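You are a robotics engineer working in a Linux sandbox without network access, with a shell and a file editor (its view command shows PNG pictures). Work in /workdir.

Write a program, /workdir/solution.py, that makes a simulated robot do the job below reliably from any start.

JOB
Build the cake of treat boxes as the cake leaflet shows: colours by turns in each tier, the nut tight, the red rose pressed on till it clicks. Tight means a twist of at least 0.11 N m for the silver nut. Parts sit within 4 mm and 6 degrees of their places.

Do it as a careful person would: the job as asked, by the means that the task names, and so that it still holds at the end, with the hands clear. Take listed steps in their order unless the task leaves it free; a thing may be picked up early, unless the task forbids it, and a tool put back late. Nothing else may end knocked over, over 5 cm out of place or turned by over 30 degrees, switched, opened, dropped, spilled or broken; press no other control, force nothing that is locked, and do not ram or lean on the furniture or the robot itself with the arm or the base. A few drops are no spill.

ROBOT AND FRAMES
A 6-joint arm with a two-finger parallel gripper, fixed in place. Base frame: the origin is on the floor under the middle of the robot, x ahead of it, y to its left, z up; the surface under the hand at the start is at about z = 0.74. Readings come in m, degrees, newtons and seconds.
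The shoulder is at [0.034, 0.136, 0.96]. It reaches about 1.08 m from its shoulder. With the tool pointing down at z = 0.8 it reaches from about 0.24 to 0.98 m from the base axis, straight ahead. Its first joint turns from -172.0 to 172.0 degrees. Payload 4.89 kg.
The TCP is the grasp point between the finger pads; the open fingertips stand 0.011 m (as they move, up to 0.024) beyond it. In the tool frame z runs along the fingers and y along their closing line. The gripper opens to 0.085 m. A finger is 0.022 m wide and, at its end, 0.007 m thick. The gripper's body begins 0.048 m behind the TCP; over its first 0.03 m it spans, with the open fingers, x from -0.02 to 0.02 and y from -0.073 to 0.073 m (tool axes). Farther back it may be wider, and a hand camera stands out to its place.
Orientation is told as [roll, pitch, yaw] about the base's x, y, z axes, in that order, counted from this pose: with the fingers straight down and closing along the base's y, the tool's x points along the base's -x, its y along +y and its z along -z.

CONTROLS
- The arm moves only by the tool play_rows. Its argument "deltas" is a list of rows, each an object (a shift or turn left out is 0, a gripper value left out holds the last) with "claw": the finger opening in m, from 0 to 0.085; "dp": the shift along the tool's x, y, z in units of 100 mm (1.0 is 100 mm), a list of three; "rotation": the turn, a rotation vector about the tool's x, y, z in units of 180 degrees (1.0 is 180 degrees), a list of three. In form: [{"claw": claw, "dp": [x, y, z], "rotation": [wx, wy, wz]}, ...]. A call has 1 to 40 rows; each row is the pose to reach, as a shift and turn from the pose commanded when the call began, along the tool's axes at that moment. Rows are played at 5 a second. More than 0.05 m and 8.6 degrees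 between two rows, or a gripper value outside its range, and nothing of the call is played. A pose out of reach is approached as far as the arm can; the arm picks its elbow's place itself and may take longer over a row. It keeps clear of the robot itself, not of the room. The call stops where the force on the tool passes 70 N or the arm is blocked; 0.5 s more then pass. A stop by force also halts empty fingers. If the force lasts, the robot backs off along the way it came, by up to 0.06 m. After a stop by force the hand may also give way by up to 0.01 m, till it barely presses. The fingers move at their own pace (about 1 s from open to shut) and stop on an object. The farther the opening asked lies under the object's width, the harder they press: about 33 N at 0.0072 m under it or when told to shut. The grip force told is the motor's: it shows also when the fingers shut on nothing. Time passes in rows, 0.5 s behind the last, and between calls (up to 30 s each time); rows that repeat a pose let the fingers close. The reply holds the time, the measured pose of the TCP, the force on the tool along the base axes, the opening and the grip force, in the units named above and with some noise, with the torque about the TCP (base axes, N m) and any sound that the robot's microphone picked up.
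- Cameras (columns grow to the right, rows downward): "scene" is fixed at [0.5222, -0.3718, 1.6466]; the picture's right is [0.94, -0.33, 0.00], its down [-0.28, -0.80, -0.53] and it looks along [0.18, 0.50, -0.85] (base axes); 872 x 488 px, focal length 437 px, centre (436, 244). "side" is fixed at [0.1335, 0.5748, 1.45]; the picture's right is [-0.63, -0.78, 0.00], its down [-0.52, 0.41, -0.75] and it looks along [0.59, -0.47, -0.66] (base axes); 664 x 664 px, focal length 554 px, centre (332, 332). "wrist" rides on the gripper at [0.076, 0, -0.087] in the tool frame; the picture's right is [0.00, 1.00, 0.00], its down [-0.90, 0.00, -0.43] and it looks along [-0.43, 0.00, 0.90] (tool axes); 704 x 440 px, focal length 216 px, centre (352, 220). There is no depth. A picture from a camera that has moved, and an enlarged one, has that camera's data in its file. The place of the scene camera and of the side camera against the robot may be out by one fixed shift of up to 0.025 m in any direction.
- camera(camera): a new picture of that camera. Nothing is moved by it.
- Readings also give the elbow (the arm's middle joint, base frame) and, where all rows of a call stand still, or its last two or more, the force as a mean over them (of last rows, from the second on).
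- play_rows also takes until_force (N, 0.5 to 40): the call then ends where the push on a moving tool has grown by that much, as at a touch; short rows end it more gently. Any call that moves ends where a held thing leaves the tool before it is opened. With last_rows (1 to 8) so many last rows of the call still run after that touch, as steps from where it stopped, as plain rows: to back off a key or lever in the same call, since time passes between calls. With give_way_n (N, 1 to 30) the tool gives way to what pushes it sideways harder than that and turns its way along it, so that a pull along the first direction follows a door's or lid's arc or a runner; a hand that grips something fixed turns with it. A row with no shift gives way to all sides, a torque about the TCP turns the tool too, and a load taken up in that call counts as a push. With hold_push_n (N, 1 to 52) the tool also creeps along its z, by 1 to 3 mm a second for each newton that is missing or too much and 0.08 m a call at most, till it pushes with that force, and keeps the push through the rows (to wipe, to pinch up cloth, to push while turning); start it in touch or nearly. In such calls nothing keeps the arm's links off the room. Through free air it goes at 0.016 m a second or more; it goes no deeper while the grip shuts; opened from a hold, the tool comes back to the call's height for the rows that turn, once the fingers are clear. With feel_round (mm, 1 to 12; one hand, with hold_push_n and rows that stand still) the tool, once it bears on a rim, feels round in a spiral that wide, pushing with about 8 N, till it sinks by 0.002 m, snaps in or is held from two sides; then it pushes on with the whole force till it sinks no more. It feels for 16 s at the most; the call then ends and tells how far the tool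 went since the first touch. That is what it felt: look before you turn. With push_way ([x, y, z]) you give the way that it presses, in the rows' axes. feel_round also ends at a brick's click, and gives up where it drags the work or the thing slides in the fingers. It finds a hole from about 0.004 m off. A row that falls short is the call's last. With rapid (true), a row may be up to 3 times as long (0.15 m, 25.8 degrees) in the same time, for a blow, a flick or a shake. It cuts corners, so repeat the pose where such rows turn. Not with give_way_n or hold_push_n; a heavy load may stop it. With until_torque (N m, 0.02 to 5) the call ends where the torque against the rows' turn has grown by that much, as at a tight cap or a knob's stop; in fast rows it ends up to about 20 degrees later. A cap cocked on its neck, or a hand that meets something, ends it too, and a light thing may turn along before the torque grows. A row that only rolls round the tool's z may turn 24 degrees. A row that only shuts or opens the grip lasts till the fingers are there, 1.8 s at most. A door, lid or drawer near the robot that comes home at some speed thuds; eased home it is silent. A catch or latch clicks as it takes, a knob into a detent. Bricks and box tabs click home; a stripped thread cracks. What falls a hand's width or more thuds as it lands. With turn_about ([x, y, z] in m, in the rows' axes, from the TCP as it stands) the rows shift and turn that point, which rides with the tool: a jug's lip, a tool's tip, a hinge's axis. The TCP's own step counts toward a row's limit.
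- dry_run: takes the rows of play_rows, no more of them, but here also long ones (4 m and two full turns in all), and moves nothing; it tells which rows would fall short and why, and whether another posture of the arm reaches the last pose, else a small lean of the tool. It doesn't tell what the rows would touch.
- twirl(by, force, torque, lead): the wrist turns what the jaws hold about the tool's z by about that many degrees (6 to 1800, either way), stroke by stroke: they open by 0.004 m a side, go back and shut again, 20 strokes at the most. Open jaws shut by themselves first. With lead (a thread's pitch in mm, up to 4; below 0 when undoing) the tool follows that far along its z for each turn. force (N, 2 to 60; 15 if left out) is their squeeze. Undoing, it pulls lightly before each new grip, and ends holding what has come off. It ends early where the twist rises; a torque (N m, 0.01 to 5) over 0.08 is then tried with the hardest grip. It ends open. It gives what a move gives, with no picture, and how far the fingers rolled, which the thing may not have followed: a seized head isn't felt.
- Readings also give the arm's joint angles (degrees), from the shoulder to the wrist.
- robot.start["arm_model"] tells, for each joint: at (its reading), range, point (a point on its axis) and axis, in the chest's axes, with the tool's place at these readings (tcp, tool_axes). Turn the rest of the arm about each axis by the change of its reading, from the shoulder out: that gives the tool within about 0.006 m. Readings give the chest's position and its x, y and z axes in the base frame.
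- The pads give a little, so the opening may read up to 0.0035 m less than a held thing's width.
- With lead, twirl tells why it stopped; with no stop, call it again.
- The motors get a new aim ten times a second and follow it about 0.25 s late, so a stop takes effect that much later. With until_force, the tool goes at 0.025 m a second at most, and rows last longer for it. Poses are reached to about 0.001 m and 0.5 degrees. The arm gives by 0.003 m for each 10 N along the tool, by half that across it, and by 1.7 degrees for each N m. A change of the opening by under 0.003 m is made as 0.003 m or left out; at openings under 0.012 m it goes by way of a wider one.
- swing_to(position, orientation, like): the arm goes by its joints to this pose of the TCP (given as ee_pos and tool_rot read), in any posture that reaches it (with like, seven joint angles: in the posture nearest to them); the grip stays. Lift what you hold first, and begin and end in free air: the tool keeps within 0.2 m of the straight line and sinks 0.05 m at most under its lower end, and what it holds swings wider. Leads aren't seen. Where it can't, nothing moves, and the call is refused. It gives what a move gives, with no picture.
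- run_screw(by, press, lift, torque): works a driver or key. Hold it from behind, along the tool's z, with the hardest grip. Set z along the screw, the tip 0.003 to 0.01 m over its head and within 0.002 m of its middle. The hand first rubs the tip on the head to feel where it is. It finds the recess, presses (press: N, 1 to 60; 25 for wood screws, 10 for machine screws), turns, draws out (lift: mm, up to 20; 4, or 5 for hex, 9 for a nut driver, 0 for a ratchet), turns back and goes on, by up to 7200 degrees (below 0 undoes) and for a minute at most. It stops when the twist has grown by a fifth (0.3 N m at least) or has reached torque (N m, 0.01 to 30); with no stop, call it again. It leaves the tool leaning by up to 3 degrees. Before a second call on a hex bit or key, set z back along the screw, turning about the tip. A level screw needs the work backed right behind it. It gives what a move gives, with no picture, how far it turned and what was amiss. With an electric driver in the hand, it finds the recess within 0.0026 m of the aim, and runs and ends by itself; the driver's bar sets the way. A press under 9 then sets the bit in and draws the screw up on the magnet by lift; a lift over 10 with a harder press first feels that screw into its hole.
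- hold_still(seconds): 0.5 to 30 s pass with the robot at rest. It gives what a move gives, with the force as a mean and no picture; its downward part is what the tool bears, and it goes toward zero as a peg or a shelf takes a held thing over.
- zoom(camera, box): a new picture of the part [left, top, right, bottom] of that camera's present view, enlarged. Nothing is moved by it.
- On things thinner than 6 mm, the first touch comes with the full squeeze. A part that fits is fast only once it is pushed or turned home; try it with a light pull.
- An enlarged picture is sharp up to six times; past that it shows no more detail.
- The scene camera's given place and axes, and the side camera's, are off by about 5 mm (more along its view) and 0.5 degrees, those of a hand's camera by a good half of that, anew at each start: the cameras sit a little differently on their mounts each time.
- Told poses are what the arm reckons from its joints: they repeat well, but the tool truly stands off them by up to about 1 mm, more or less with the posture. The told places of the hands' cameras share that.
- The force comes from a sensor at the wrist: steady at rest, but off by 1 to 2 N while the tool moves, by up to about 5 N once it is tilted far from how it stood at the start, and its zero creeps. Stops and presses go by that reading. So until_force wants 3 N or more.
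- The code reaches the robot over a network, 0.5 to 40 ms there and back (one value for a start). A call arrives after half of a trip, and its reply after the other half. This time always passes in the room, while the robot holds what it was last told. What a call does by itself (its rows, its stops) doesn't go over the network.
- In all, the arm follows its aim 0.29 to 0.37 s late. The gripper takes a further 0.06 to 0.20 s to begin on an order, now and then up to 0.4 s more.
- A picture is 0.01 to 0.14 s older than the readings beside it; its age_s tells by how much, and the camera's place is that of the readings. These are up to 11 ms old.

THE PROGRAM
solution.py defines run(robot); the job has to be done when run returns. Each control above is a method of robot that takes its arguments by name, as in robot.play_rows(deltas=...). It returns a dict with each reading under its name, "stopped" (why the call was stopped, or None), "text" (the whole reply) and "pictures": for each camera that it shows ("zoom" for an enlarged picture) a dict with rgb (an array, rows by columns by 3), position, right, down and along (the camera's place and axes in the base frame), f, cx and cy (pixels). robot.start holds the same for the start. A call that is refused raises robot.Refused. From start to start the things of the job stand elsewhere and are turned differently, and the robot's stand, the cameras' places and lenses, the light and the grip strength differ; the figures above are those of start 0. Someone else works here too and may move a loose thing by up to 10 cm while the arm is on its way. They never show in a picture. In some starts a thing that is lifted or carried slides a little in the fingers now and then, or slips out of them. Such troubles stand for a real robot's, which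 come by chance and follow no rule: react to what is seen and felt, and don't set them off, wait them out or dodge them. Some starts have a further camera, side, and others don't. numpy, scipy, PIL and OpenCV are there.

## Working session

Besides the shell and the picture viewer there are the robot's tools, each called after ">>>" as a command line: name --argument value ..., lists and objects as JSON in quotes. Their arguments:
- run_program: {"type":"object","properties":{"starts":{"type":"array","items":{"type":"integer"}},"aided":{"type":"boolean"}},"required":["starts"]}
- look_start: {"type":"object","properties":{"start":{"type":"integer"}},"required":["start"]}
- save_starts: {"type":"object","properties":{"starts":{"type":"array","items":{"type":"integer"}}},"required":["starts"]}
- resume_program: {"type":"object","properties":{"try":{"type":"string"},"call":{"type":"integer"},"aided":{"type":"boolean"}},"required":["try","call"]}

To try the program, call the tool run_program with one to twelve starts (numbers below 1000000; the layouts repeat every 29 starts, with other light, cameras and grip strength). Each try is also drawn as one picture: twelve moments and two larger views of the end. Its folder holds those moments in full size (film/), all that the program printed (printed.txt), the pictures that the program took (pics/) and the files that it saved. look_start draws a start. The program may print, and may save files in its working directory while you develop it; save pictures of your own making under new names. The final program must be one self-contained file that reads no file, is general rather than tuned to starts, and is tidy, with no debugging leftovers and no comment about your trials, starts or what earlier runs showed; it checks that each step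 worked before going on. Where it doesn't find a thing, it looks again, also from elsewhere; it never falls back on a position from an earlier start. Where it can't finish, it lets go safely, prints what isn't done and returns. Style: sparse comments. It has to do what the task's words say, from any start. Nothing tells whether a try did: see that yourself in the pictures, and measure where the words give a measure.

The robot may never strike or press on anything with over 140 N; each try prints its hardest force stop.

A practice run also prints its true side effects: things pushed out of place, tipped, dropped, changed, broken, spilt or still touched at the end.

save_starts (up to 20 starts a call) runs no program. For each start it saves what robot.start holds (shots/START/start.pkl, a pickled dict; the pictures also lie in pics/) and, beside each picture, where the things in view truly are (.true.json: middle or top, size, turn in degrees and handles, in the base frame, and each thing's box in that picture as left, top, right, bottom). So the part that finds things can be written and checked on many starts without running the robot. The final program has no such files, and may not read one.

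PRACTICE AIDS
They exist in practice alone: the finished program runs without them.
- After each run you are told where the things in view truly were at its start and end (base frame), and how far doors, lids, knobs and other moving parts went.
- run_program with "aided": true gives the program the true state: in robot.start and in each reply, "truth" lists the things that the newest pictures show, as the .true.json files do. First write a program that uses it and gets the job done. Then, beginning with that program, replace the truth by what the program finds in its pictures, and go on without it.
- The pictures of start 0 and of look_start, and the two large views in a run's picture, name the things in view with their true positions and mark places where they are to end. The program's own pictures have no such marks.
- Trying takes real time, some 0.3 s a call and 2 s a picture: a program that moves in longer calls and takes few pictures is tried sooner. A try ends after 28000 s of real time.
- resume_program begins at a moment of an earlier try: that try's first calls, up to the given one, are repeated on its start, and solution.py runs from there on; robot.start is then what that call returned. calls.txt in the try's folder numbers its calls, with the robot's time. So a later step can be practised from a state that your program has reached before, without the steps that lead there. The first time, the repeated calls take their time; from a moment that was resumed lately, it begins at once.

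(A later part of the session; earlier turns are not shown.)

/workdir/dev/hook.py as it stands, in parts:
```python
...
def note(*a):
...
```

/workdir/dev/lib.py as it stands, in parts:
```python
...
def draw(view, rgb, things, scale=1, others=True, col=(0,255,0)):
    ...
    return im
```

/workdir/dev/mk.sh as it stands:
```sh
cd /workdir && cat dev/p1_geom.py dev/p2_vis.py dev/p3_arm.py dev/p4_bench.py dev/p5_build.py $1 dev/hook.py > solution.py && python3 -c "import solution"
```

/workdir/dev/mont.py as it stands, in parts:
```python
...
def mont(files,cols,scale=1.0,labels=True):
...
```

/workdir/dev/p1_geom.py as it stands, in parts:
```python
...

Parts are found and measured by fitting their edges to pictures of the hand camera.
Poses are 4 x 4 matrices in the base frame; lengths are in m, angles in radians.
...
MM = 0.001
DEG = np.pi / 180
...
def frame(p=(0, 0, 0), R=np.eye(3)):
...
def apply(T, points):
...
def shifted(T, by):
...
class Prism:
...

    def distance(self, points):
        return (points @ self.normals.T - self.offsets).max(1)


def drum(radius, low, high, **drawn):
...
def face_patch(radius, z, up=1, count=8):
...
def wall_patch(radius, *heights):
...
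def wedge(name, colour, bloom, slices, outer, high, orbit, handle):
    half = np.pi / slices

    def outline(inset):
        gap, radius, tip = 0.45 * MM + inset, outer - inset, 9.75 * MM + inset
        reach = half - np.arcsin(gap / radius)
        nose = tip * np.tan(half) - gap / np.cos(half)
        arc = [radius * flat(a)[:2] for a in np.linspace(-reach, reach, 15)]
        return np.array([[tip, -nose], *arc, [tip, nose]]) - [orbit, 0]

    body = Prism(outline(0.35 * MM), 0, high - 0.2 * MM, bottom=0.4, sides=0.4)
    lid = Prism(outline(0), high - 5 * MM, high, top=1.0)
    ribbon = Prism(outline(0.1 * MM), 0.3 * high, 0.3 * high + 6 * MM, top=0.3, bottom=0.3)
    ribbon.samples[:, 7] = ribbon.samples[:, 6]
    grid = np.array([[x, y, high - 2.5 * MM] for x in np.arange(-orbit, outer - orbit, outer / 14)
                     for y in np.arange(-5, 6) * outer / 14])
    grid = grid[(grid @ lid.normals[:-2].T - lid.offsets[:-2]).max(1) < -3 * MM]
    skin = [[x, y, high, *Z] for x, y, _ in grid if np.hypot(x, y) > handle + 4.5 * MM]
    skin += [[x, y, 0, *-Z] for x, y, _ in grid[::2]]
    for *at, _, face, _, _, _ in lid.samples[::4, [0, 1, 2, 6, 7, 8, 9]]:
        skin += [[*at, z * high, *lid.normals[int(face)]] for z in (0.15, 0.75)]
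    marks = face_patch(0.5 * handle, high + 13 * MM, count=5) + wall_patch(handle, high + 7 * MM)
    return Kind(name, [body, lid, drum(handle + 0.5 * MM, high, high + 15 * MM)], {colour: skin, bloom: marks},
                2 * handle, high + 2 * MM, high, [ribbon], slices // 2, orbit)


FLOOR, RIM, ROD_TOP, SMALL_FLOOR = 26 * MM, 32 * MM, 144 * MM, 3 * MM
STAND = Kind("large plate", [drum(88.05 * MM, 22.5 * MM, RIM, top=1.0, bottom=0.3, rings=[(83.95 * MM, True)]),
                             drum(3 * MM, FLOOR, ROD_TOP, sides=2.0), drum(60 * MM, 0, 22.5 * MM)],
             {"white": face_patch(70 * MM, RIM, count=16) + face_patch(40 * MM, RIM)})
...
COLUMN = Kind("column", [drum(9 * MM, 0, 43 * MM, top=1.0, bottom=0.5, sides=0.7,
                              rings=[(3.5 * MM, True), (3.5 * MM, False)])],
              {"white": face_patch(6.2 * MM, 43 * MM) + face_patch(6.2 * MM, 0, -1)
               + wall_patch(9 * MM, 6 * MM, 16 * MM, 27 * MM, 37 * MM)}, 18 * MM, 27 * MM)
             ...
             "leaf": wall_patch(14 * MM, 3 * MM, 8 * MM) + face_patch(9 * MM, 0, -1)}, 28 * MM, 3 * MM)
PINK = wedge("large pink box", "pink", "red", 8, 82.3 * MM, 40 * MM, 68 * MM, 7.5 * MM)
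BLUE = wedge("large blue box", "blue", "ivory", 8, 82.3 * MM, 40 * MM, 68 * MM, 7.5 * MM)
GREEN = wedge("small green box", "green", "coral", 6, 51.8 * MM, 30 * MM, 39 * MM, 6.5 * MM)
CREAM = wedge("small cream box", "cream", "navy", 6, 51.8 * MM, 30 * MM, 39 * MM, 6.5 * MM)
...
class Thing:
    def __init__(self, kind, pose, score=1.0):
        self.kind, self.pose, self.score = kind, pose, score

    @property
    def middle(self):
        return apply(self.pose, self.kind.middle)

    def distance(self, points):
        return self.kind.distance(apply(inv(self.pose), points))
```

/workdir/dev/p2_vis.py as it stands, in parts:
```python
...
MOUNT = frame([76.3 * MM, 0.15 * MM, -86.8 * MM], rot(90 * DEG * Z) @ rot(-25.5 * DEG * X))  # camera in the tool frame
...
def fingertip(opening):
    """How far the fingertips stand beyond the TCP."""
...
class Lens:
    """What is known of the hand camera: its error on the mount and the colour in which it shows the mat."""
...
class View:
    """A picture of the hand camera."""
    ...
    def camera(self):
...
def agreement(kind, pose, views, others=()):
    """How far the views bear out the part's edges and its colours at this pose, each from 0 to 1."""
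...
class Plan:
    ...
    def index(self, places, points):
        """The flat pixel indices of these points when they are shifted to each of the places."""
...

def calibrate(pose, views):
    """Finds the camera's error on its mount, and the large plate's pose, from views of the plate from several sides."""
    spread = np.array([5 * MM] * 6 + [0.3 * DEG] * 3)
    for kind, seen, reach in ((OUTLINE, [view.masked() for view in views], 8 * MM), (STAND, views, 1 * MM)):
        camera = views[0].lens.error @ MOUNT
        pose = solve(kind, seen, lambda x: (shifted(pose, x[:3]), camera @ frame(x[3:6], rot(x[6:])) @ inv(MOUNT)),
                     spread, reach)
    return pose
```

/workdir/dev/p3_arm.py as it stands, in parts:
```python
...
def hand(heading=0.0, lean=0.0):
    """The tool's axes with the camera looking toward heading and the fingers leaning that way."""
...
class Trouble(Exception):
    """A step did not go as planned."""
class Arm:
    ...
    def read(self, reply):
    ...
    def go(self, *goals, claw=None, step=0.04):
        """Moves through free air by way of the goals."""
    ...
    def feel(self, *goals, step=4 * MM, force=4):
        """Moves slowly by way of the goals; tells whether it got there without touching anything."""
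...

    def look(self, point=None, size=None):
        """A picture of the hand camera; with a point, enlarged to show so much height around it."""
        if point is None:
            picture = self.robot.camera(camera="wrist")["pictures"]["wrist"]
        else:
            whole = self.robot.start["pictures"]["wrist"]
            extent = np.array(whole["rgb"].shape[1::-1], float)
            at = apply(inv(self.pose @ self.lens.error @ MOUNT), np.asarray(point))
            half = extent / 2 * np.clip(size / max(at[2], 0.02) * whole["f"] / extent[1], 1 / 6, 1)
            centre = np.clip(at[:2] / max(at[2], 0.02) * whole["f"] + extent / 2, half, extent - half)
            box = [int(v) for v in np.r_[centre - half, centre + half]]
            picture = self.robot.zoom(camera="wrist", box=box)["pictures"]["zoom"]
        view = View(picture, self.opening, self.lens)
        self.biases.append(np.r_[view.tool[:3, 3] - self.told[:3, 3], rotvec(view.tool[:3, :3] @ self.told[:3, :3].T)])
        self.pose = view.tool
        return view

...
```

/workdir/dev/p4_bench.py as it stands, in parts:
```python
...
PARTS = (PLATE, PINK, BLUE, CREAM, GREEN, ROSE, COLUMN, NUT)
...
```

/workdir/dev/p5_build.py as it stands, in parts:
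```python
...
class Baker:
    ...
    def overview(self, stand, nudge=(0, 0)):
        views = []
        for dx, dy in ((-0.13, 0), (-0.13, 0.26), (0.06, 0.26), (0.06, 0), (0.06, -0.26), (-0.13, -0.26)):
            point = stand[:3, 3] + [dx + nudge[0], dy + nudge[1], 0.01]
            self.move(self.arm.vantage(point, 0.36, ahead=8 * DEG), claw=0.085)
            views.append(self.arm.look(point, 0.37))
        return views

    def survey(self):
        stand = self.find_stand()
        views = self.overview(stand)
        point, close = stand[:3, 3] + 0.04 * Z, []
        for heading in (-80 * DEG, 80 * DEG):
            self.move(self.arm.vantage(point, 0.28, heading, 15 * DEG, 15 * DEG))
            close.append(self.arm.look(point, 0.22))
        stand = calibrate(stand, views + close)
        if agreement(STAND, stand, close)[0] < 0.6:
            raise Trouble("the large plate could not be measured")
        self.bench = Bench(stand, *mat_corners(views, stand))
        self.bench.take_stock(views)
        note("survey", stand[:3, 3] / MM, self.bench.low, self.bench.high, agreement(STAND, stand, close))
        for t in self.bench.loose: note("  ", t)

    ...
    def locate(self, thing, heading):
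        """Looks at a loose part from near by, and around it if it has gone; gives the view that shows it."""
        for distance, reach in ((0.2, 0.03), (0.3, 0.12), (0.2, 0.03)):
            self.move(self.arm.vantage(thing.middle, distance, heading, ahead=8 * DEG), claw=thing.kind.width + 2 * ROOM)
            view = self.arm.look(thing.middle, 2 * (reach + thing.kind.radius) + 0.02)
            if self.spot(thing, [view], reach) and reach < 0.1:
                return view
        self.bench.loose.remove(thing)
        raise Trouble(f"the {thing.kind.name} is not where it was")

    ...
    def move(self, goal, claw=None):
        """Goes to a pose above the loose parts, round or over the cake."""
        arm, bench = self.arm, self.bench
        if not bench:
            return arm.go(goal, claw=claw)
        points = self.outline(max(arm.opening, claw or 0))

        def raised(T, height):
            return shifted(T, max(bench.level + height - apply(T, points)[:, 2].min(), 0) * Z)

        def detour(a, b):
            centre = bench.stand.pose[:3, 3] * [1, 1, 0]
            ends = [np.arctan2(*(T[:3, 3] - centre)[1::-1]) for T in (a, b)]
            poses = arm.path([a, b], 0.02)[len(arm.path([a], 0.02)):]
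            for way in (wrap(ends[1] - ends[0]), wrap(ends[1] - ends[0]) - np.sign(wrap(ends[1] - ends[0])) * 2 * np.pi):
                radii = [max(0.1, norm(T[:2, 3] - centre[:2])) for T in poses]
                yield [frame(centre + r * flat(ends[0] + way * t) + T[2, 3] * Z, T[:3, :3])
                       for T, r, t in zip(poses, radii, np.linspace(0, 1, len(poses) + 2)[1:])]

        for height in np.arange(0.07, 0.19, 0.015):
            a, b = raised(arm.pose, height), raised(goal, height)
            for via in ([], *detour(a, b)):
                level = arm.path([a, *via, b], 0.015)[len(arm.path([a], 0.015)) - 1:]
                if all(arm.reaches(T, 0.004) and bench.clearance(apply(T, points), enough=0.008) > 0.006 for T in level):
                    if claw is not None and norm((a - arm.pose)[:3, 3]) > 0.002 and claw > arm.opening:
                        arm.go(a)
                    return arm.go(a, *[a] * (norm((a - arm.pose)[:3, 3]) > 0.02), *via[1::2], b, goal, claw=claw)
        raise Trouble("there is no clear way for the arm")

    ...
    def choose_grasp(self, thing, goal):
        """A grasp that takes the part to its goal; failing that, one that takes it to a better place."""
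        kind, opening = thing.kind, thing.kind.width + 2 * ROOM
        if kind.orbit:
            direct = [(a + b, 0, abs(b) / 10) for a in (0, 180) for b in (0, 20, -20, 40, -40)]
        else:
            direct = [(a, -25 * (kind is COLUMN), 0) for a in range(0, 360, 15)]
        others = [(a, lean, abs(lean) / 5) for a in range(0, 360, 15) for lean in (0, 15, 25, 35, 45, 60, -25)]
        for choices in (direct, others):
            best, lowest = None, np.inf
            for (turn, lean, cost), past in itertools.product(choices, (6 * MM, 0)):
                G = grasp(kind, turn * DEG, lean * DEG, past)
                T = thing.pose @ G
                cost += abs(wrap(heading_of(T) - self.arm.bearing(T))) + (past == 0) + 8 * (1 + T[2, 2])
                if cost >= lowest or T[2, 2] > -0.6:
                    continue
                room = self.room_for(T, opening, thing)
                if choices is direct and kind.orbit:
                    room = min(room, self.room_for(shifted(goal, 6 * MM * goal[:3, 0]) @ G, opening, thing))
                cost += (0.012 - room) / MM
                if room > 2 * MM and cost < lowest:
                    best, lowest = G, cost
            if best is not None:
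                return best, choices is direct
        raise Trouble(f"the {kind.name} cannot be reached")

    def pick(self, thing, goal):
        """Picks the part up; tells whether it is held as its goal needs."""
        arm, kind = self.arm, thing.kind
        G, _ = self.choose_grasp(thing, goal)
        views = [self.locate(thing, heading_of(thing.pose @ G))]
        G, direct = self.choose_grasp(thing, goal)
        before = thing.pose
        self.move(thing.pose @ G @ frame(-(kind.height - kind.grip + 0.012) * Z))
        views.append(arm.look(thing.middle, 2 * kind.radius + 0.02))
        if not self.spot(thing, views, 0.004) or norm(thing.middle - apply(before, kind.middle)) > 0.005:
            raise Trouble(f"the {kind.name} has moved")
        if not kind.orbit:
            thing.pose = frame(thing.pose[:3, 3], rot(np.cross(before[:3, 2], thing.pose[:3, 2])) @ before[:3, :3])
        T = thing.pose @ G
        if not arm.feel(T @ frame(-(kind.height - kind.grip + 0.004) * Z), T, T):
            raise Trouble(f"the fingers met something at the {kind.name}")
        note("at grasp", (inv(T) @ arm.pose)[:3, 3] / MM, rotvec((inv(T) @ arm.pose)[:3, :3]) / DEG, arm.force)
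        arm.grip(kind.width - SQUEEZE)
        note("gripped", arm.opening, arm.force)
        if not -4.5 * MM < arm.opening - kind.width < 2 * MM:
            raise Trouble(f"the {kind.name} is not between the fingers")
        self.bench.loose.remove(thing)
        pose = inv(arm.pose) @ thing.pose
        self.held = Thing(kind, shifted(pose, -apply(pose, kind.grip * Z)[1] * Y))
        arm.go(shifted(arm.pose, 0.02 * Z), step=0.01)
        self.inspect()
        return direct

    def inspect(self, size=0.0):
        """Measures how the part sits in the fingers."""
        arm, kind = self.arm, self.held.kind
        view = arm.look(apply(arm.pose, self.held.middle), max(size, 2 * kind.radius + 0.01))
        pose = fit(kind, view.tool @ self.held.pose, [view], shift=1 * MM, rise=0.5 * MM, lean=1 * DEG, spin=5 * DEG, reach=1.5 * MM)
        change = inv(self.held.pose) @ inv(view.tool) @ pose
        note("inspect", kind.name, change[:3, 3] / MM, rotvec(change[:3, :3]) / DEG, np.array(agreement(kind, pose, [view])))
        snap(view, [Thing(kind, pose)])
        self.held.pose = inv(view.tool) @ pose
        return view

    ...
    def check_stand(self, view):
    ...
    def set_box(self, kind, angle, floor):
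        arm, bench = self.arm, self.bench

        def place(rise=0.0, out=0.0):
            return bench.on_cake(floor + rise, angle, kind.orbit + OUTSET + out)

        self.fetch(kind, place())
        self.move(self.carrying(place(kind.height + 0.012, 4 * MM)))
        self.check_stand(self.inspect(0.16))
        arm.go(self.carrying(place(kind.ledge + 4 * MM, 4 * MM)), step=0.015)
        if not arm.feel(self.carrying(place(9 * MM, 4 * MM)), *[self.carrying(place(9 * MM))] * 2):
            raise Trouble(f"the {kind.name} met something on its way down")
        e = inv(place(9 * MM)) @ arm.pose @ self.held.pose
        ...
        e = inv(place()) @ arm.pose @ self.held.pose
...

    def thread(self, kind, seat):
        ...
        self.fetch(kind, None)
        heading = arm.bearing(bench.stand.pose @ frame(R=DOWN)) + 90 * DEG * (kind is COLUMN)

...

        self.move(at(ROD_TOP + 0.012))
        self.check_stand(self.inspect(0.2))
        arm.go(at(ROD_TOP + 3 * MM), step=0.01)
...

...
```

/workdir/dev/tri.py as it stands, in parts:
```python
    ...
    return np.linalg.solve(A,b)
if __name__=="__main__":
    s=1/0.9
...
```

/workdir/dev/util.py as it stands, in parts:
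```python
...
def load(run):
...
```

>>> run_program --starts '[0]'

```text
start 0: the program ran to its end; ended at 24 s after 18 calls; force stops 0; side effects: none; picture: runs/006_start0/film.png
truly, at the start (base frame, m): cake column middle [0.586, 0.489, 0.771], turned 150.0 degrees; small cake plate middle [0.832, -0.075, 0.775], turned -81.0 degrees; large blue wedge box middle [0.828, 0.293, 0.777], turned -173.0 degrees; large pink wedge box middle [0.724, 0.291, 0.777], turned 171.0 degrees; large blue wedge box middle [0.62, 0.292, 0.777], turned -177.0 degrees; large pink wedge box middle [0.828, 0.383, 0.777], turned 176.0 degrees; large blue wedge box middle [0.724, 0.385, 0.777], turned -170.0 degrees; large pink wedge box middle [0.577, 0.396, 0.777], turned 31.0 degrees; large blue wedge box middle [0.828, 0.475, 0.777], turned 171.0 degrees; large pink wedge box middle [0.724, 0.476, 0.777], turned -177.0 degrees; small green wedge box middle [0.69, -0.035, 0.772], turned -173.0 degrees; small cream wedge box middle [0.671, -0.106, 0.772], turned 163.0 degrees; small green wedge box middle [0.721, -0.211, 0.772], turned 83.0 degrees; small cream wedge box middle [0.583, -0.039, 0.772], turned 118.0 degrees; small green wedge box middle [0.543, -0.157, 0.772], turned 63.0 degrees; small cream wedge box middle [0.647, -0.226, 0.772], turned -61.0 degrees
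truly, at the end (base frame, m): cake column middle [0.586, 0.489, 0.771], turned 150.0 degrees; small cake plate middle [0.832, -0.075, 0.775], turned -81.0 degrees; large blue wedge box middle [0.828, 0.293, 0.777], turned -173.0 degrees; large pink wedge box middle [0.724, 0.291, 0.777], turned 171.0 degrees; large blue wedge box middle [0.62, 0.292, 0.777], turned -177.0 degrees; large pink wedge box middle [0.828, 0.383, 0.777], turned 176.0 degrees; large blue wedge box middle [0.724, 0.385, 0.777], turned -170.0 degrees; large pink wedge box middle [0.577, 0.396, 0.777], turned 31.0 degrees; large blue wedge box middle [0.828, 0.475, 0.777], turned 171.0 degrees; large pink wedge box middle [0.724, 0.476, 0.777], turned -177.0 degrees; small green wedge box middle [0.69, -0.035, 0.772], turned -173.0 degrees; small cream wedge box middle [0.671, -0.106, 0.772], turned 163.0 degrees; small green wedge box middle [0.721, -0.211, 0.772], turned 83.0 degrees; small cream wedge box middle [0.583, -0.039, 0.772], turned 118.0 degrees; small green wedge box middle [0.543, -0.157, 0.772], turned 63.0 degrees; small cream wedge box middle [0.647, -0.226, 0.772], turned -61.0 degrees
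```

```bash
cd /workdir && cat runs/006_start0/out.txt
```

```text
[18 24s] survey [748.25 130.59 751.26] [ 0.54 -0.27] [0.89 0.53] (np.float64(0.87045219540649), np.float32(1.02))
[18 24s]    <small plate [833.1 -74.7 751. ] yaw -1 tilt 0 s 0.88>
[18 24s]    <large pink box [597.2 407.7 750.8] yaw 31 tilt 0 s 0.98>
[18 24s]    <large pink box [807.7 385.6 750.7] yaw 176 tilt 0 s 0.91>
[18 24s]    <large pink box [703.6 476.2 751.1] yaw -177 tilt 0 s 0.91>
[18 24s]    <large pink box [703.7 294.8 750.8] yaw 171 tilt 0 s 0.91>
[18 24s]    <large blue box [807.7 290.9 750.9] yaw -173 tilt 0 s 0.90>
[18 24s]    <large blue box [599.7 291.7 751. ] yaw -177 tilt 0 s 0.89>
[18 24s]    <large blue box [807.8 478.7 750.8] yaw 172 tilt 0 s 0.82>
[18 24s]    <large blue box [703.8 382.4 750.7] yaw -170 tilt 0 s 0.82>
[18 24s]    <small cream box [580.  -31.4 751.3] yaw 118 tilt 0 s 0.86>
[18 24s]    <small cream box [ 664.4 -103.4  751.2] yaw 163 tilt 0 s 0.83>
[18 24s]    <small cream box [ 652.2 -232.9  752.2] yaw -62 tilt 1 s 0.78>
[18 24s]    <small green box [ 547.4 -149.2  751.6] yaw 63 tilt 0 s 0.97>
[18 24s]    <small green box [683.2 -35.3 751.3] yaw -173 tilt 0 s 0.91>
[18 24s]    <small green box [ 722.6 -202.9  751.4] yaw 83 tilt 0 s 0.85>
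[18 24s]    <red rose [605.2  26.5 751.4] yaw 1 tilt 0 s 0.23>
[18 24s]    <column [587.3 490.  751.3] yaw -1 tilt 0 s 0.96>
[18 24s]    <silver nut [593.4 158.4 750.9] yaw -0 tilt 0 s 0.93>
Traceback (most recent call last):
  File "solution.py", line 1110, in run
    _run(_spy)
    ~~~~^^^^^^
  File "solution.py", line 1074, in run
    Baker(robot).build()
    ~~~~~~~~~~~~~~~~~~^^
  File "solution.py", line 1061, in build
    self.thread(COLUMN, FLOOR)
    ~~~~~~~~~~~^^^^^^^^^^^^^^^
  File "solution.py", line 1037, in thread
    self.fetch(kind, None)
    ~~~~~~~~~~^^^^^^^^^^^^
  File "solution.py", line 982, in fetch
    self.pick(thing, goal)
    ~~~~~~~~~^^^^^^^^^^^^^
  File "solution.py", line 942, in pick
    views = [self.locate(thing, heading_of(thing.pose @ G))]
             ~~~~~~~~~~~^^^^^^^^^^^^^^^^^^^^^^^^^^^^^^^^^^^
  File "solution.py", line 858, in locate
    self.move(self.arm.vantage(thing.middle, distance, heading, ahead=8 * DEG), claw=thing.kind.width + 2 * ROOM)
    ~~~~~~~~~^^^^^^^^^^^^^^^^^^^^^^^^^^^^^^^^^^^^^^^^^^^^^^^^^^^^^^^^^^^^^^^^^^^^^^^^^^^^^^^^^^^^^^^^^^^^^^^^^^^^
  File "solution.py", line 900, in move
    return arm.go(a, *[a] * (norm((a - arm.pose)[:3, 3]) > 0.02), *via[1::2], b, goal, claw=claw)
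                      ~~~~^~~~~~~~~~~~~~~~~~~~~~~~~~~~~~~~~~~~~~
TypeError: can't multiply sequence by non-int of type 'numpy.bool'

[18 24s] end, cpu 23
```

```bash
cd /workdir && python3 - <<'EOF'
p=open('dev/p5_build.py').read()
p=p.replace('''                    if claw is not None and norm((a - arm.pose)[:3, 3]) > 0.002 and claw > arm.opening:
                        arm.go(a)
                    return arm.go(a, *[a] * (norm((a - arm.pose)[:3, 3]) > 0.02), *via[1::2], b, goal, claw=claw)
''','''                    return arm.go(a, a, *via[1::2], b, goal, claw=claw)
''')
p=p.replace('''        stand = calibrate(stand, views + close)
        if agreement(STAND, stand, close)[0] < 0.6:
            raise Trouble("the large plate could not be measured")
''','''        stand = calibrate(stand, views + close, 5 * MM)
        if agreement(STAND, stand, close)[0] < 0.6:
            raise Trouble("the large plate could not be measured")
        note("seen", stand[:3, 3] / MM)
        stand[2, 3] = self.touch_floor(stand) - FLOOR
        stand = calibrate(stand, views + close, 0.1 * MM)
''')
p=p.replace('''    def survey(self):''','''    def touch_floor(self, stand):
        """The height of the large plate's floor, by a light touch."""
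        arm = self.arm
        floor = frame(stand[:3, 3] + [-0.06, 0, FLOOR + fingertip(0.02)], hand())
        arm.go(shifted(floor, 0.15 * Z), claw=0.02)
        arm.go(shifted(floor, 0.02 * Z), shifted(floor, 5 * MM * Z))
        rest = arm.force[2]
        if arm.feel(shifted(floor, -6 * MM * Z), step=0.7 * MM, force=3):
            raise Trouble("the large plate is not where it was seen")
        note("touch", arm.pose[2, 3] - fingertip(arm.opening), arm.force[2] - rest)
        height = arm.pose[2, 3] - fingertip(arm.opening)
        arm.go(shifted(floor, 0.15 * Z))
        return height

    def survey(self):''')
open('dev/p5_build.py','w').write(p)
p=open('dev/p2_vis.py').read()
p=p.replace('def calibrate(pose, views):','def calibrate(pose, views, rise):').replace('spread = np.array([5 * MM] * 6 + [0.3 * DEG] * 3)','spread = np.array([5 * MM, 5 * MM, rise] + [5 * MM] * 3 + [0.3 * DEG] * 3)')
open('dev/p2_vis.py','w').write(p)
EOF
sh dev/mk.sh
```

```text
(no output)
```

>>> run_program --starts '[0]'

```text
start 0: the program ran to its end; ended at 97 s after 44 calls; force stops 0; side effects: tc large1 is still touched; picture: runs/007_start0/film.png
truly, at the start (base frame, m): cake column middle [0.586, 0.489, 0.771], turned 150.0 degrees; small cake plate middle [0.832, -0.075, 0.775], turned -81.0 degrees; large blue wedge box middle [0.828, 0.293, 0.777], turned -173.0 degrees; large pink wedge box middle [0.724, 0.291, 0.777], turned 171.0 degrees; large blue wedge box middle [0.62, 0.292, 0.777], turned -177.0 degrees; large pink wedge box middle [0.828, 0.383, 0.777], turned 176.0 degrees; large blue wedge box middle [0.724, 0.385, 0.777], turned -170.0 degrees; large pink wedge box middle [0.577, 0.396, 0.777], turned 31.0 degrees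; large blue wedge box middle [0.828, 0.475, 0.777], turned 171.0 degrees; large pink wedge box middle [0.724, 0.476, 0.777], turned -177.0 degrees; small green wedge box middle [0.69, -0.035, 0.772], turned -173.0 degrees; small cream wedge box middle [0.671, -0.106, 0.772], turned 163.0 degrees; small green wedge box middle [0.721, -0.211, 0.772], turned 83.0 degrees; small cream wedge box middle [0.583, -0.039, 0.772], turned 118.0 degrees; small green wedge box middle [0.543, -0.157, 0.772], turned 63.0 degrees; small cream wedge box middle [0.647, -0.226, 0.772], turned -61.0 degrees
truly, at the end (base frame, m): cake column middle [0.747, 0.129, 0.797], turned -165.0 degrees; small cake plate middle [0.832, -0.075, 0.775], turned -81.0 degrees; large blue wedge box middle [0.828, 0.293, 0.777], turned -173.0 degrees; large pink wedge box middle [0.724, 0.291, 0.777], turned 171.0 degrees; large blue wedge box middle [0.62, 0.292, 0.777], turned -177.0 degrees; large pink wedge box middle [0.828, 0.383, 0.777], turned 176.0 degrees; large blue wedge box middle [0.724, 0.385, 0.777], turned -170.0 degrees; large pink wedge box middle [0.577, 0.396, 0.777], turned 31.0 degrees; large blue wedge box middle [0.828, 0.475, 0.777], turned 171.0 degrees; large pink wedge box middle [0.724, 0.476, 0.777], turned -177.0 degrees; small green wedge box middle [0.69, -0.035, 0.772], turned -173.0 degrees; small cream wedge box middle [0.671, -0.106, 0.772], turned 163.0 degrees; small green wedge box middle [0.721, -0.211, 0.772], turned 83.0 degrees; small cream wedge box middle [0.583, -0.039, 0.772], turned 118.0 degrees; small green wedge box middle [0.543, -0.157, 0.772], turned 63.0 degrees; small cream wedge box middle [0.647, -0.226, 0.772], turned -61.0 degrees
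```

```bash
cd /workdir; grep -v "^\[.*\]    <" runs/007_start0/out.txt | cut -c1-220 | head -150
```

```text
[18 24s] seen [748.3  130.53 750.84]
[21 33s] STOPPED play_rows stopped in row 14: the force on the tool changed by as much as was asked; the commanded pose now lies on the row's line, as far along as the tool got
[21 33s] touch 0.7758121235586082 0.09999999999999998
[22 35s] survey [748.25 130.53 749.84] [ 0.54 -0.27] [0.89 0.53] (np.float64(0.8447704107647861), np.float32(1.02))
[24 60s] spot [<column [587.1 490.5 749.8] yaw -1 tilt 0 s 1.01>]
[26 63s] spot [<column [587.1 490.1 749.9] yaw -4 tilt 0 s 0.91>, <column [587.4 469.8 758.9] yaw 91 tilt 90 s 0.22>]
[27 66s] at grasp [-0.38  0.3  -0.05] [-0.09  0.05 -0.02] [-1.7  0.9 -1. ]
[28 67s] gripped 0.0173 [-2.   0.7 -1.3]
[30 69s] inspect column [ 0.14 -0.   -0.01] [-0.05 -0.12 -0.08] [0.96 1.02]
[32 72s] inspect column [0.61 0.64 0.15] [-1.21  1.19  0.  ] [0.82 1.02]
[32 72s] stand [0.67 0.44] [0.77 1.02]
[33 74s] over rod [-0.22 -0.13 -0.01] [0.04 0.19 0.  ] [-0.1  0.5 -1. ]
[34 76s] entered True 0.8908368611077839 [-1.2  1.2  0.7]
[35 82s] slid True 0.7789368286658401 [0.7 3.3 0.3]
[36 84s] STOPPED play_rows stopped in row 5: the force on the tool changed by as much as was asked; the commanded pose now lies on the row's line, as far along as the tool got
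[36 84s] seated False 0.7753092371645589 [-0.4  1.6 -0.4]
[40 91s] spot [<large pink box [703.7 295.  749.5] yaw 171 tilt 0 s 1.02>]
[42 94s] spot [<large pink box [703.7 295.  749.8] yaw 171 tilt 0 s 1.00>]
[43 96s] at grasp [ 0.33  0.43 -0.17] [-0.34  0.27  0.1 ] [-0.5 -0.1  0. ]
[44 98s] gripped 0.0173 [-0.2  0.   0.1]
Traceback (most recent call last):
  File "solution.py", line 1125, in run
    _run(_spy)
    ~~~~^^^^^^
  File "solution.py", line 1089, in run
    Baker(robot).build()
    ~~~~~~~~~~~~~~~~~~^^
  File "solution.py", line 1078, in build
    self.set_box((PINK, BLUE)[k % 2], (45 + 45 * k) * DEG, FLOOR)
    ~~~~~~~~~~~~^^^^^^^^^^^^^^^^^^^^^^^^^^^^^^^^^^^^^^^^^^^^^^^^^
  File "solution.py", line 1030, in set_box
    self.fetch(kind, place())
    ~~~~~~~~~~^^^^^^^^^^^^^^^
  File "solution.py", line 997, in fetch
    self.pick(thing, goal)
    ~~~~~~~~~^^^^^^^^^^^^^
  File "solution.py", line 973, in pick
    raise Trouble(f"the {kind.name} is not between the fingers")
<run_path>.Trouble: the large pink box is not between the fingers

[44 98s] end, cpu 24
```

```bash
cd /workdir && cat > dev/snaps.py <<'EOF'
exec(open('/workdir/dev/lib.py').read())
KINDS={k.name:k for k in (STAND,)+PARTS}
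def viewat(log,i,lens):
    w=[r['width'] for n,k,r in log[:i+1] if 'width' in r][-1]
    p=list(log[i][2]['pictures'].values())[0]
    return View(p,w,lens),p
if __name__=='__main__':
    run=sys.argv[1]; log=load(run); snaps=pickle.load(open(f'/workdir/runs/{run}/snaps.pkl','rb'))
    ims=[]
    for i in map(int,sys.argv[2].split(',')):
        lens=Lens(); S=[s for s in snaps if s[0]==i]
        if S: lens.error=S[0][1]
        v,p=viewat(log,i,lens)
        im=draw(v,p['rgb'],[Thing(KINDS[n],T) for n,T in S[-1][2]] if S else [])
        cv2.putText(im,str(i),(5,20),0,0.7,(0,255,255),2); ims.append(im)
    cv2.imwrite('/workdir/pics/m.png',mont(ims,int(sys.argv[3]),float(sys.argv[4])))
EOF
python3 dev/snaps.py 007_start0 24,26,30,32,40,42 2 1
```

```text
(no output)
```

View /workdir/pics/m.png

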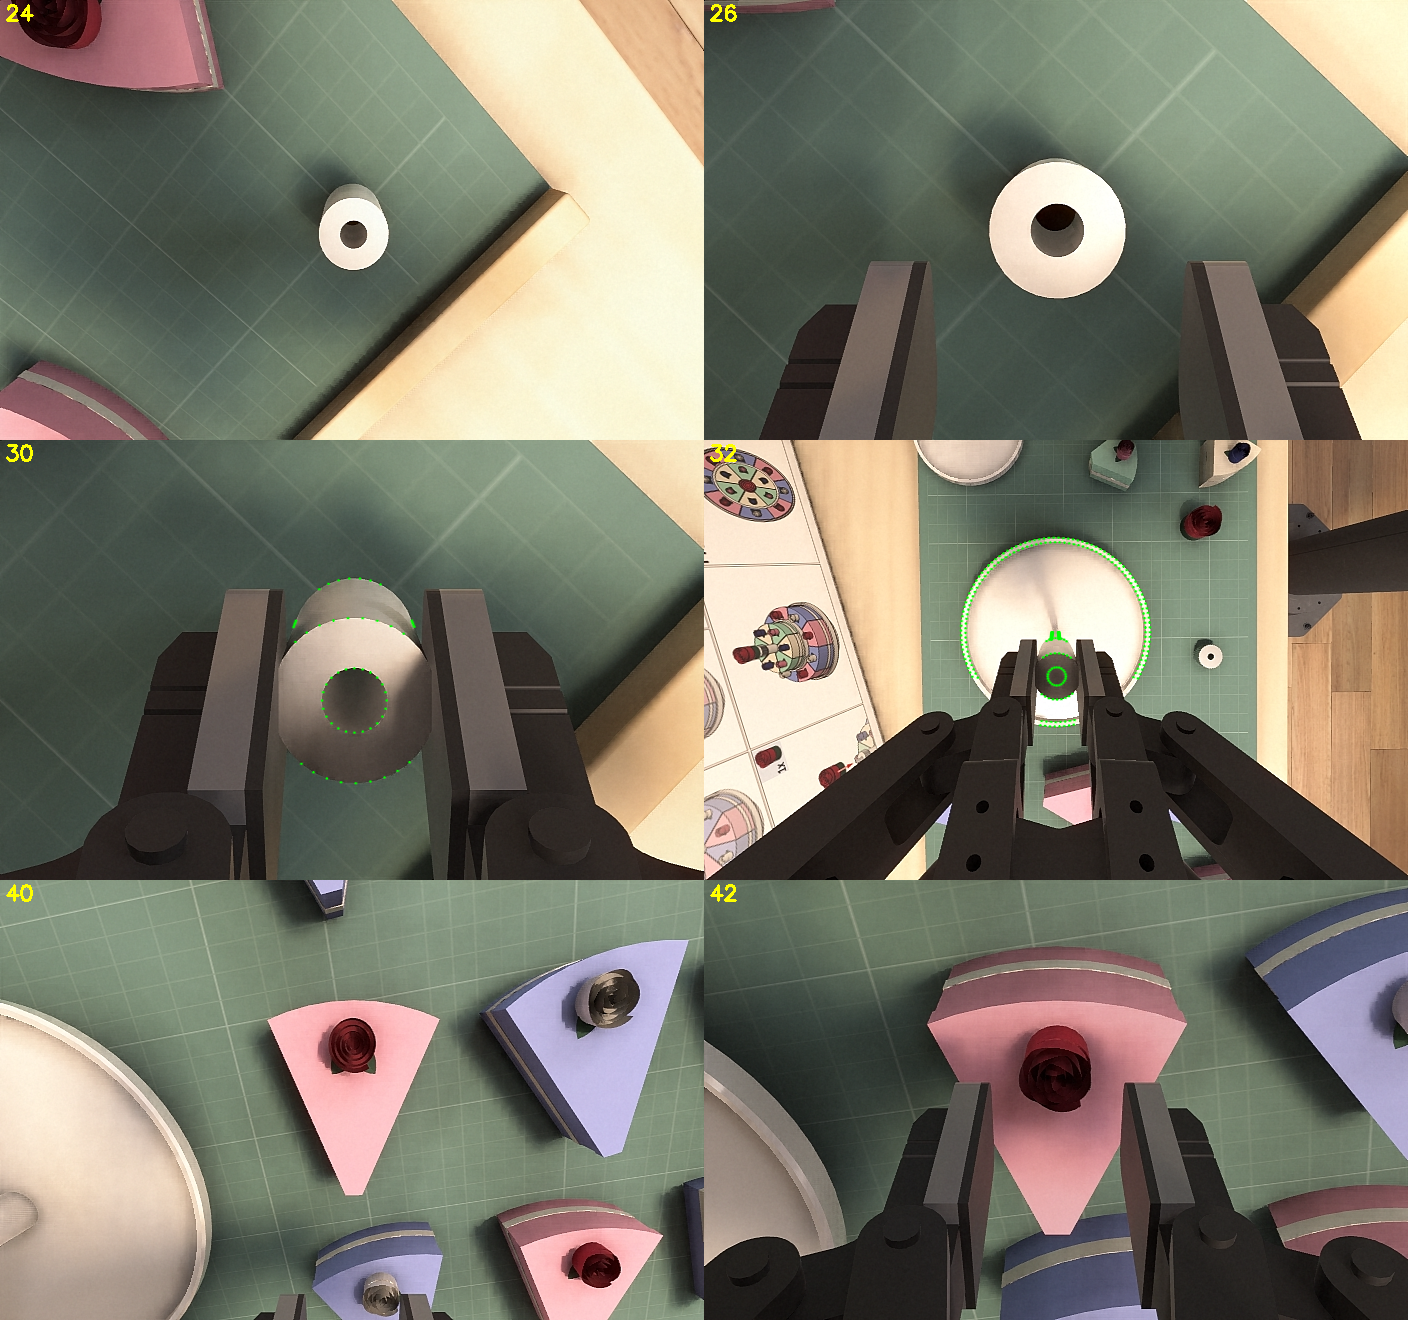

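```bash
cd /workdir && python3 - <<'EOF'
p=open('dev/p1_geom.py').read()
p=p.replace("68 * MM, 7.5 * MM)","68 * MM, 9 * MM)").replace("39 * MM, 6.5 * MM)","39 * MM, 8 * MM)")
p=p.replace("np.hypot(x, y) > handle + 4.5 * MM]","np.hypot(x, y) > handle + 3 * MM]")
p=p.replace("face_patch(0.5 * handle, high + 13 * MM, count=5) + wall_patch(handle, high + 7 * MM)","face_patch(0.4 * handle, high + 15 * MM, count=5) + wall_patch(handle, high + 7 * MM)")
p=p.replace("drum(handle + 0.5 * MM, high, high + 15 * MM)","drum(handle, high, high + 15 * MM)")
open('dev/p1_geom.py','w').write(p)
p=open('dev/p3_arm.py').read()
a=p.index('    def look('); b=p.index('        view = View(picture')
p=p[:a]+'''    def look(self, points=None, margin=6 * MM):
        """A picture of the hand camera, enlarged to frame these points if there are any."""
        if points is None:
            picture = self.robot.camera(camera="wrist")["pictures"]["wrist"]
        else:
            whole = self.robot.start["pictures"]["wrist"]
            extent = np.array(whole["rgb"].shape[1::-1], float)
            at = apply(inv(self.pose @ self.lens.error @ MOUNT), np.atleast_2d(points))
            scale = whole["f"] / np.maximum(at[:, 2:], 0.03)
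            low = ((at[:, :2] - margin) * scale + extent / 2).min(0).clip(0, extent)
            high = ((at[:, :2] + margin) * scale + extent / 2).max(0).clip(0, extent)
            half = extent / 2 * np.clip(((high - low) / extent).max(), 1 / 6, 1)
            centre = np.clip((low + high) / 2, half, extent - half)
            box = [int(v) for v in np.r_[centre - half, centre + half]]
            picture = self.robot.zoom(camera="wrist", box=box)["pictures"]["zoom"]
'''+p[b:]
open('dev/p3_arm.py','w').write(p)
p=open('dev/p1_geom.py').read()
p=p.replace('''    def distance(self, points):
        return self.kind.distance(apply(inv''','''    @property
    def corners(self):
        return apply(self.pose, self.kind.corners)

    def distance(self, points):
        return self.kind.distance(apply(inv''')
open('dev/p1_geom.py','w').write(p)
p=open('dev/p5_build.py').read()
p=p.replace("self.arm.look(point, 0.37)","self.arm.look(point, 0.185)").replace("self.arm.look(point, 0.22)","self.arm.look(Thing(STAND, stand).corners, 0.015)")
p=p.replace("self.arm.look(thing.middle, 2 * (reach + thing.kind.radius) + 0.02)","self.arm.look(thing.corners, reach + 0.01)")
p=p.replace("arm.look(thing.middle, 2 * kind.radius + 0.02)","arm.look(thing.corners, 0.01)")
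p=p.replace("def inspect(self, size=0.0):","def inspect(self):").replace("arm.look(apply(arm.pose, self.held.middle), max(size, 2 * kind.radius + 0.01))","arm.look(apply(arm.pose, self.held.corners))")
p=p.replace("self.check_stand(self.inspect(0.16))","self.inspect()\n        self.check_stand(arm.look(bench.stand.corners))").replace("self.check_stand(self.inspect(0.2))","self.inspect()\n        self.check_stand(arm.look(bench.stand.corners))")
p=p.replace("direct = [(a, -25 * (kind is COLUMN), 0)","direct = [(a, 25 * (kind is COLUMN), 0)").replace("(0, 15, 25, 35, 45, 60, -25)","(0, 15, 25, 35, -25, -45, -60)")
p=p.replace(" + 90 * DEG * (kind is COLUMN)","")
p=p.replace("if not -4.5 * MM < arm.opening - kind.width < 2 * MM:","if not -4.5 * MM < arm.opening - kind.width < 3 * MM:")
open('dev/p5_build.py','w').write(p)
EOF
sh dev/mk.sh
```

```text
(no output)
```

>>> run_program --starts '[0]'

```text
start 0: the program ran to its end; ended at 563 s after 313 calls; force stops 0; side effects: none; picture: runs/008_start0/film.png
truly, at the start (base frame, m): cake column middle [0.586, 0.489, 0.771], turned 150.0 degrees; small cake plate middle [0.832, -0.075, 0.775], turned -81.0 degrees; large blue wedge box middle [0.828, 0.293, 0.777], turned -173.0 degrees; large pink wedge box middle [0.724, 0.291, 0.777], turned 171.0 degrees; large blue wedge box middle [0.62, 0.292, 0.777], turned -177.0 degrees; large pink wedge box middle [0.828, 0.383, 0.777], turned 176.0 degrees; large blue wedge box middle [0.724, 0.385, 0.777], turned -170.0 degrees; large pink wedge box middle [0.577, 0.396, 0.777], turned 31.0 degrees; large blue wedge box middle [0.828, 0.475, 0.777], turned 171.0 degrees; large pink wedge box middle [0.724, 0.476, 0.777], turned -177.0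 degrees; small green wedge box middle [0.69, -0.035, 0.772], turned -173.0 degrees; small cream wedge box middle [0.671, -0.106, 0.772], turned 163.0 degrees; small green wedge box middle [0.721, -0.211, 0.772], turned 83.0 degrees; small cream wedge box middle [0.583, -0.039, 0.772], turned 118.0 degrees; small green wedge box middle [0.543, -0.157, 0.772], turned 63.0 degrees; small cream wedge box middle [0.647, -0.226, 0.772], turned -61.0 degrees
truly, at the end (base frame, m): cake column middle [0.747, 0.13, 0.797], turned 120.0 degrees; small cake plate middle [0.747, 0.13, 0.844], turned -66.0 degrees; large blue wedge box middle [0.747, 0.177, 0.803], turned 90.0 degrees; large pink wedge box middle [0.781, 0.163, 0.803], turned 45.0 degrees; large blue wedge box middle [0.7, 0.13, 0.803], turned 180.0 degrees; large pink wedge box middle [0.714, 0.163, 0.803], turned 135.0 degrees; large blue wedge box middle [0.747, 0.083, 0.803], turned -90.0 degrees; large pink wedge box middle [0.714, 0.097, 0.803], turned -136.0 degrees; large blue wedge box middle [0.794, 0.13, 0.803], turned 0.0 degrees; large pink wedge box middle [0.78, 0.097, 0.803], turned -45.0 degrees; small green wedge box middle [0.775, 0.146, 0.844], turned 30.0 degrees; small cream wedge box middle [0.72, 0.114, 0.844], turned -150.0 degrees; small green wedge box middle [0.747, 0.098, 0.844], turned -90.0 degrees; small cream wedge box middle [0.748, 0.161, 0.844], turned 90.0 degrees; small green wedge box middle [0.719, 0.145, 0.844], turned 150.0 degrees; small cream wedge box middle [0.775, 0.114, 0.844], turned -30.0 degrees
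```

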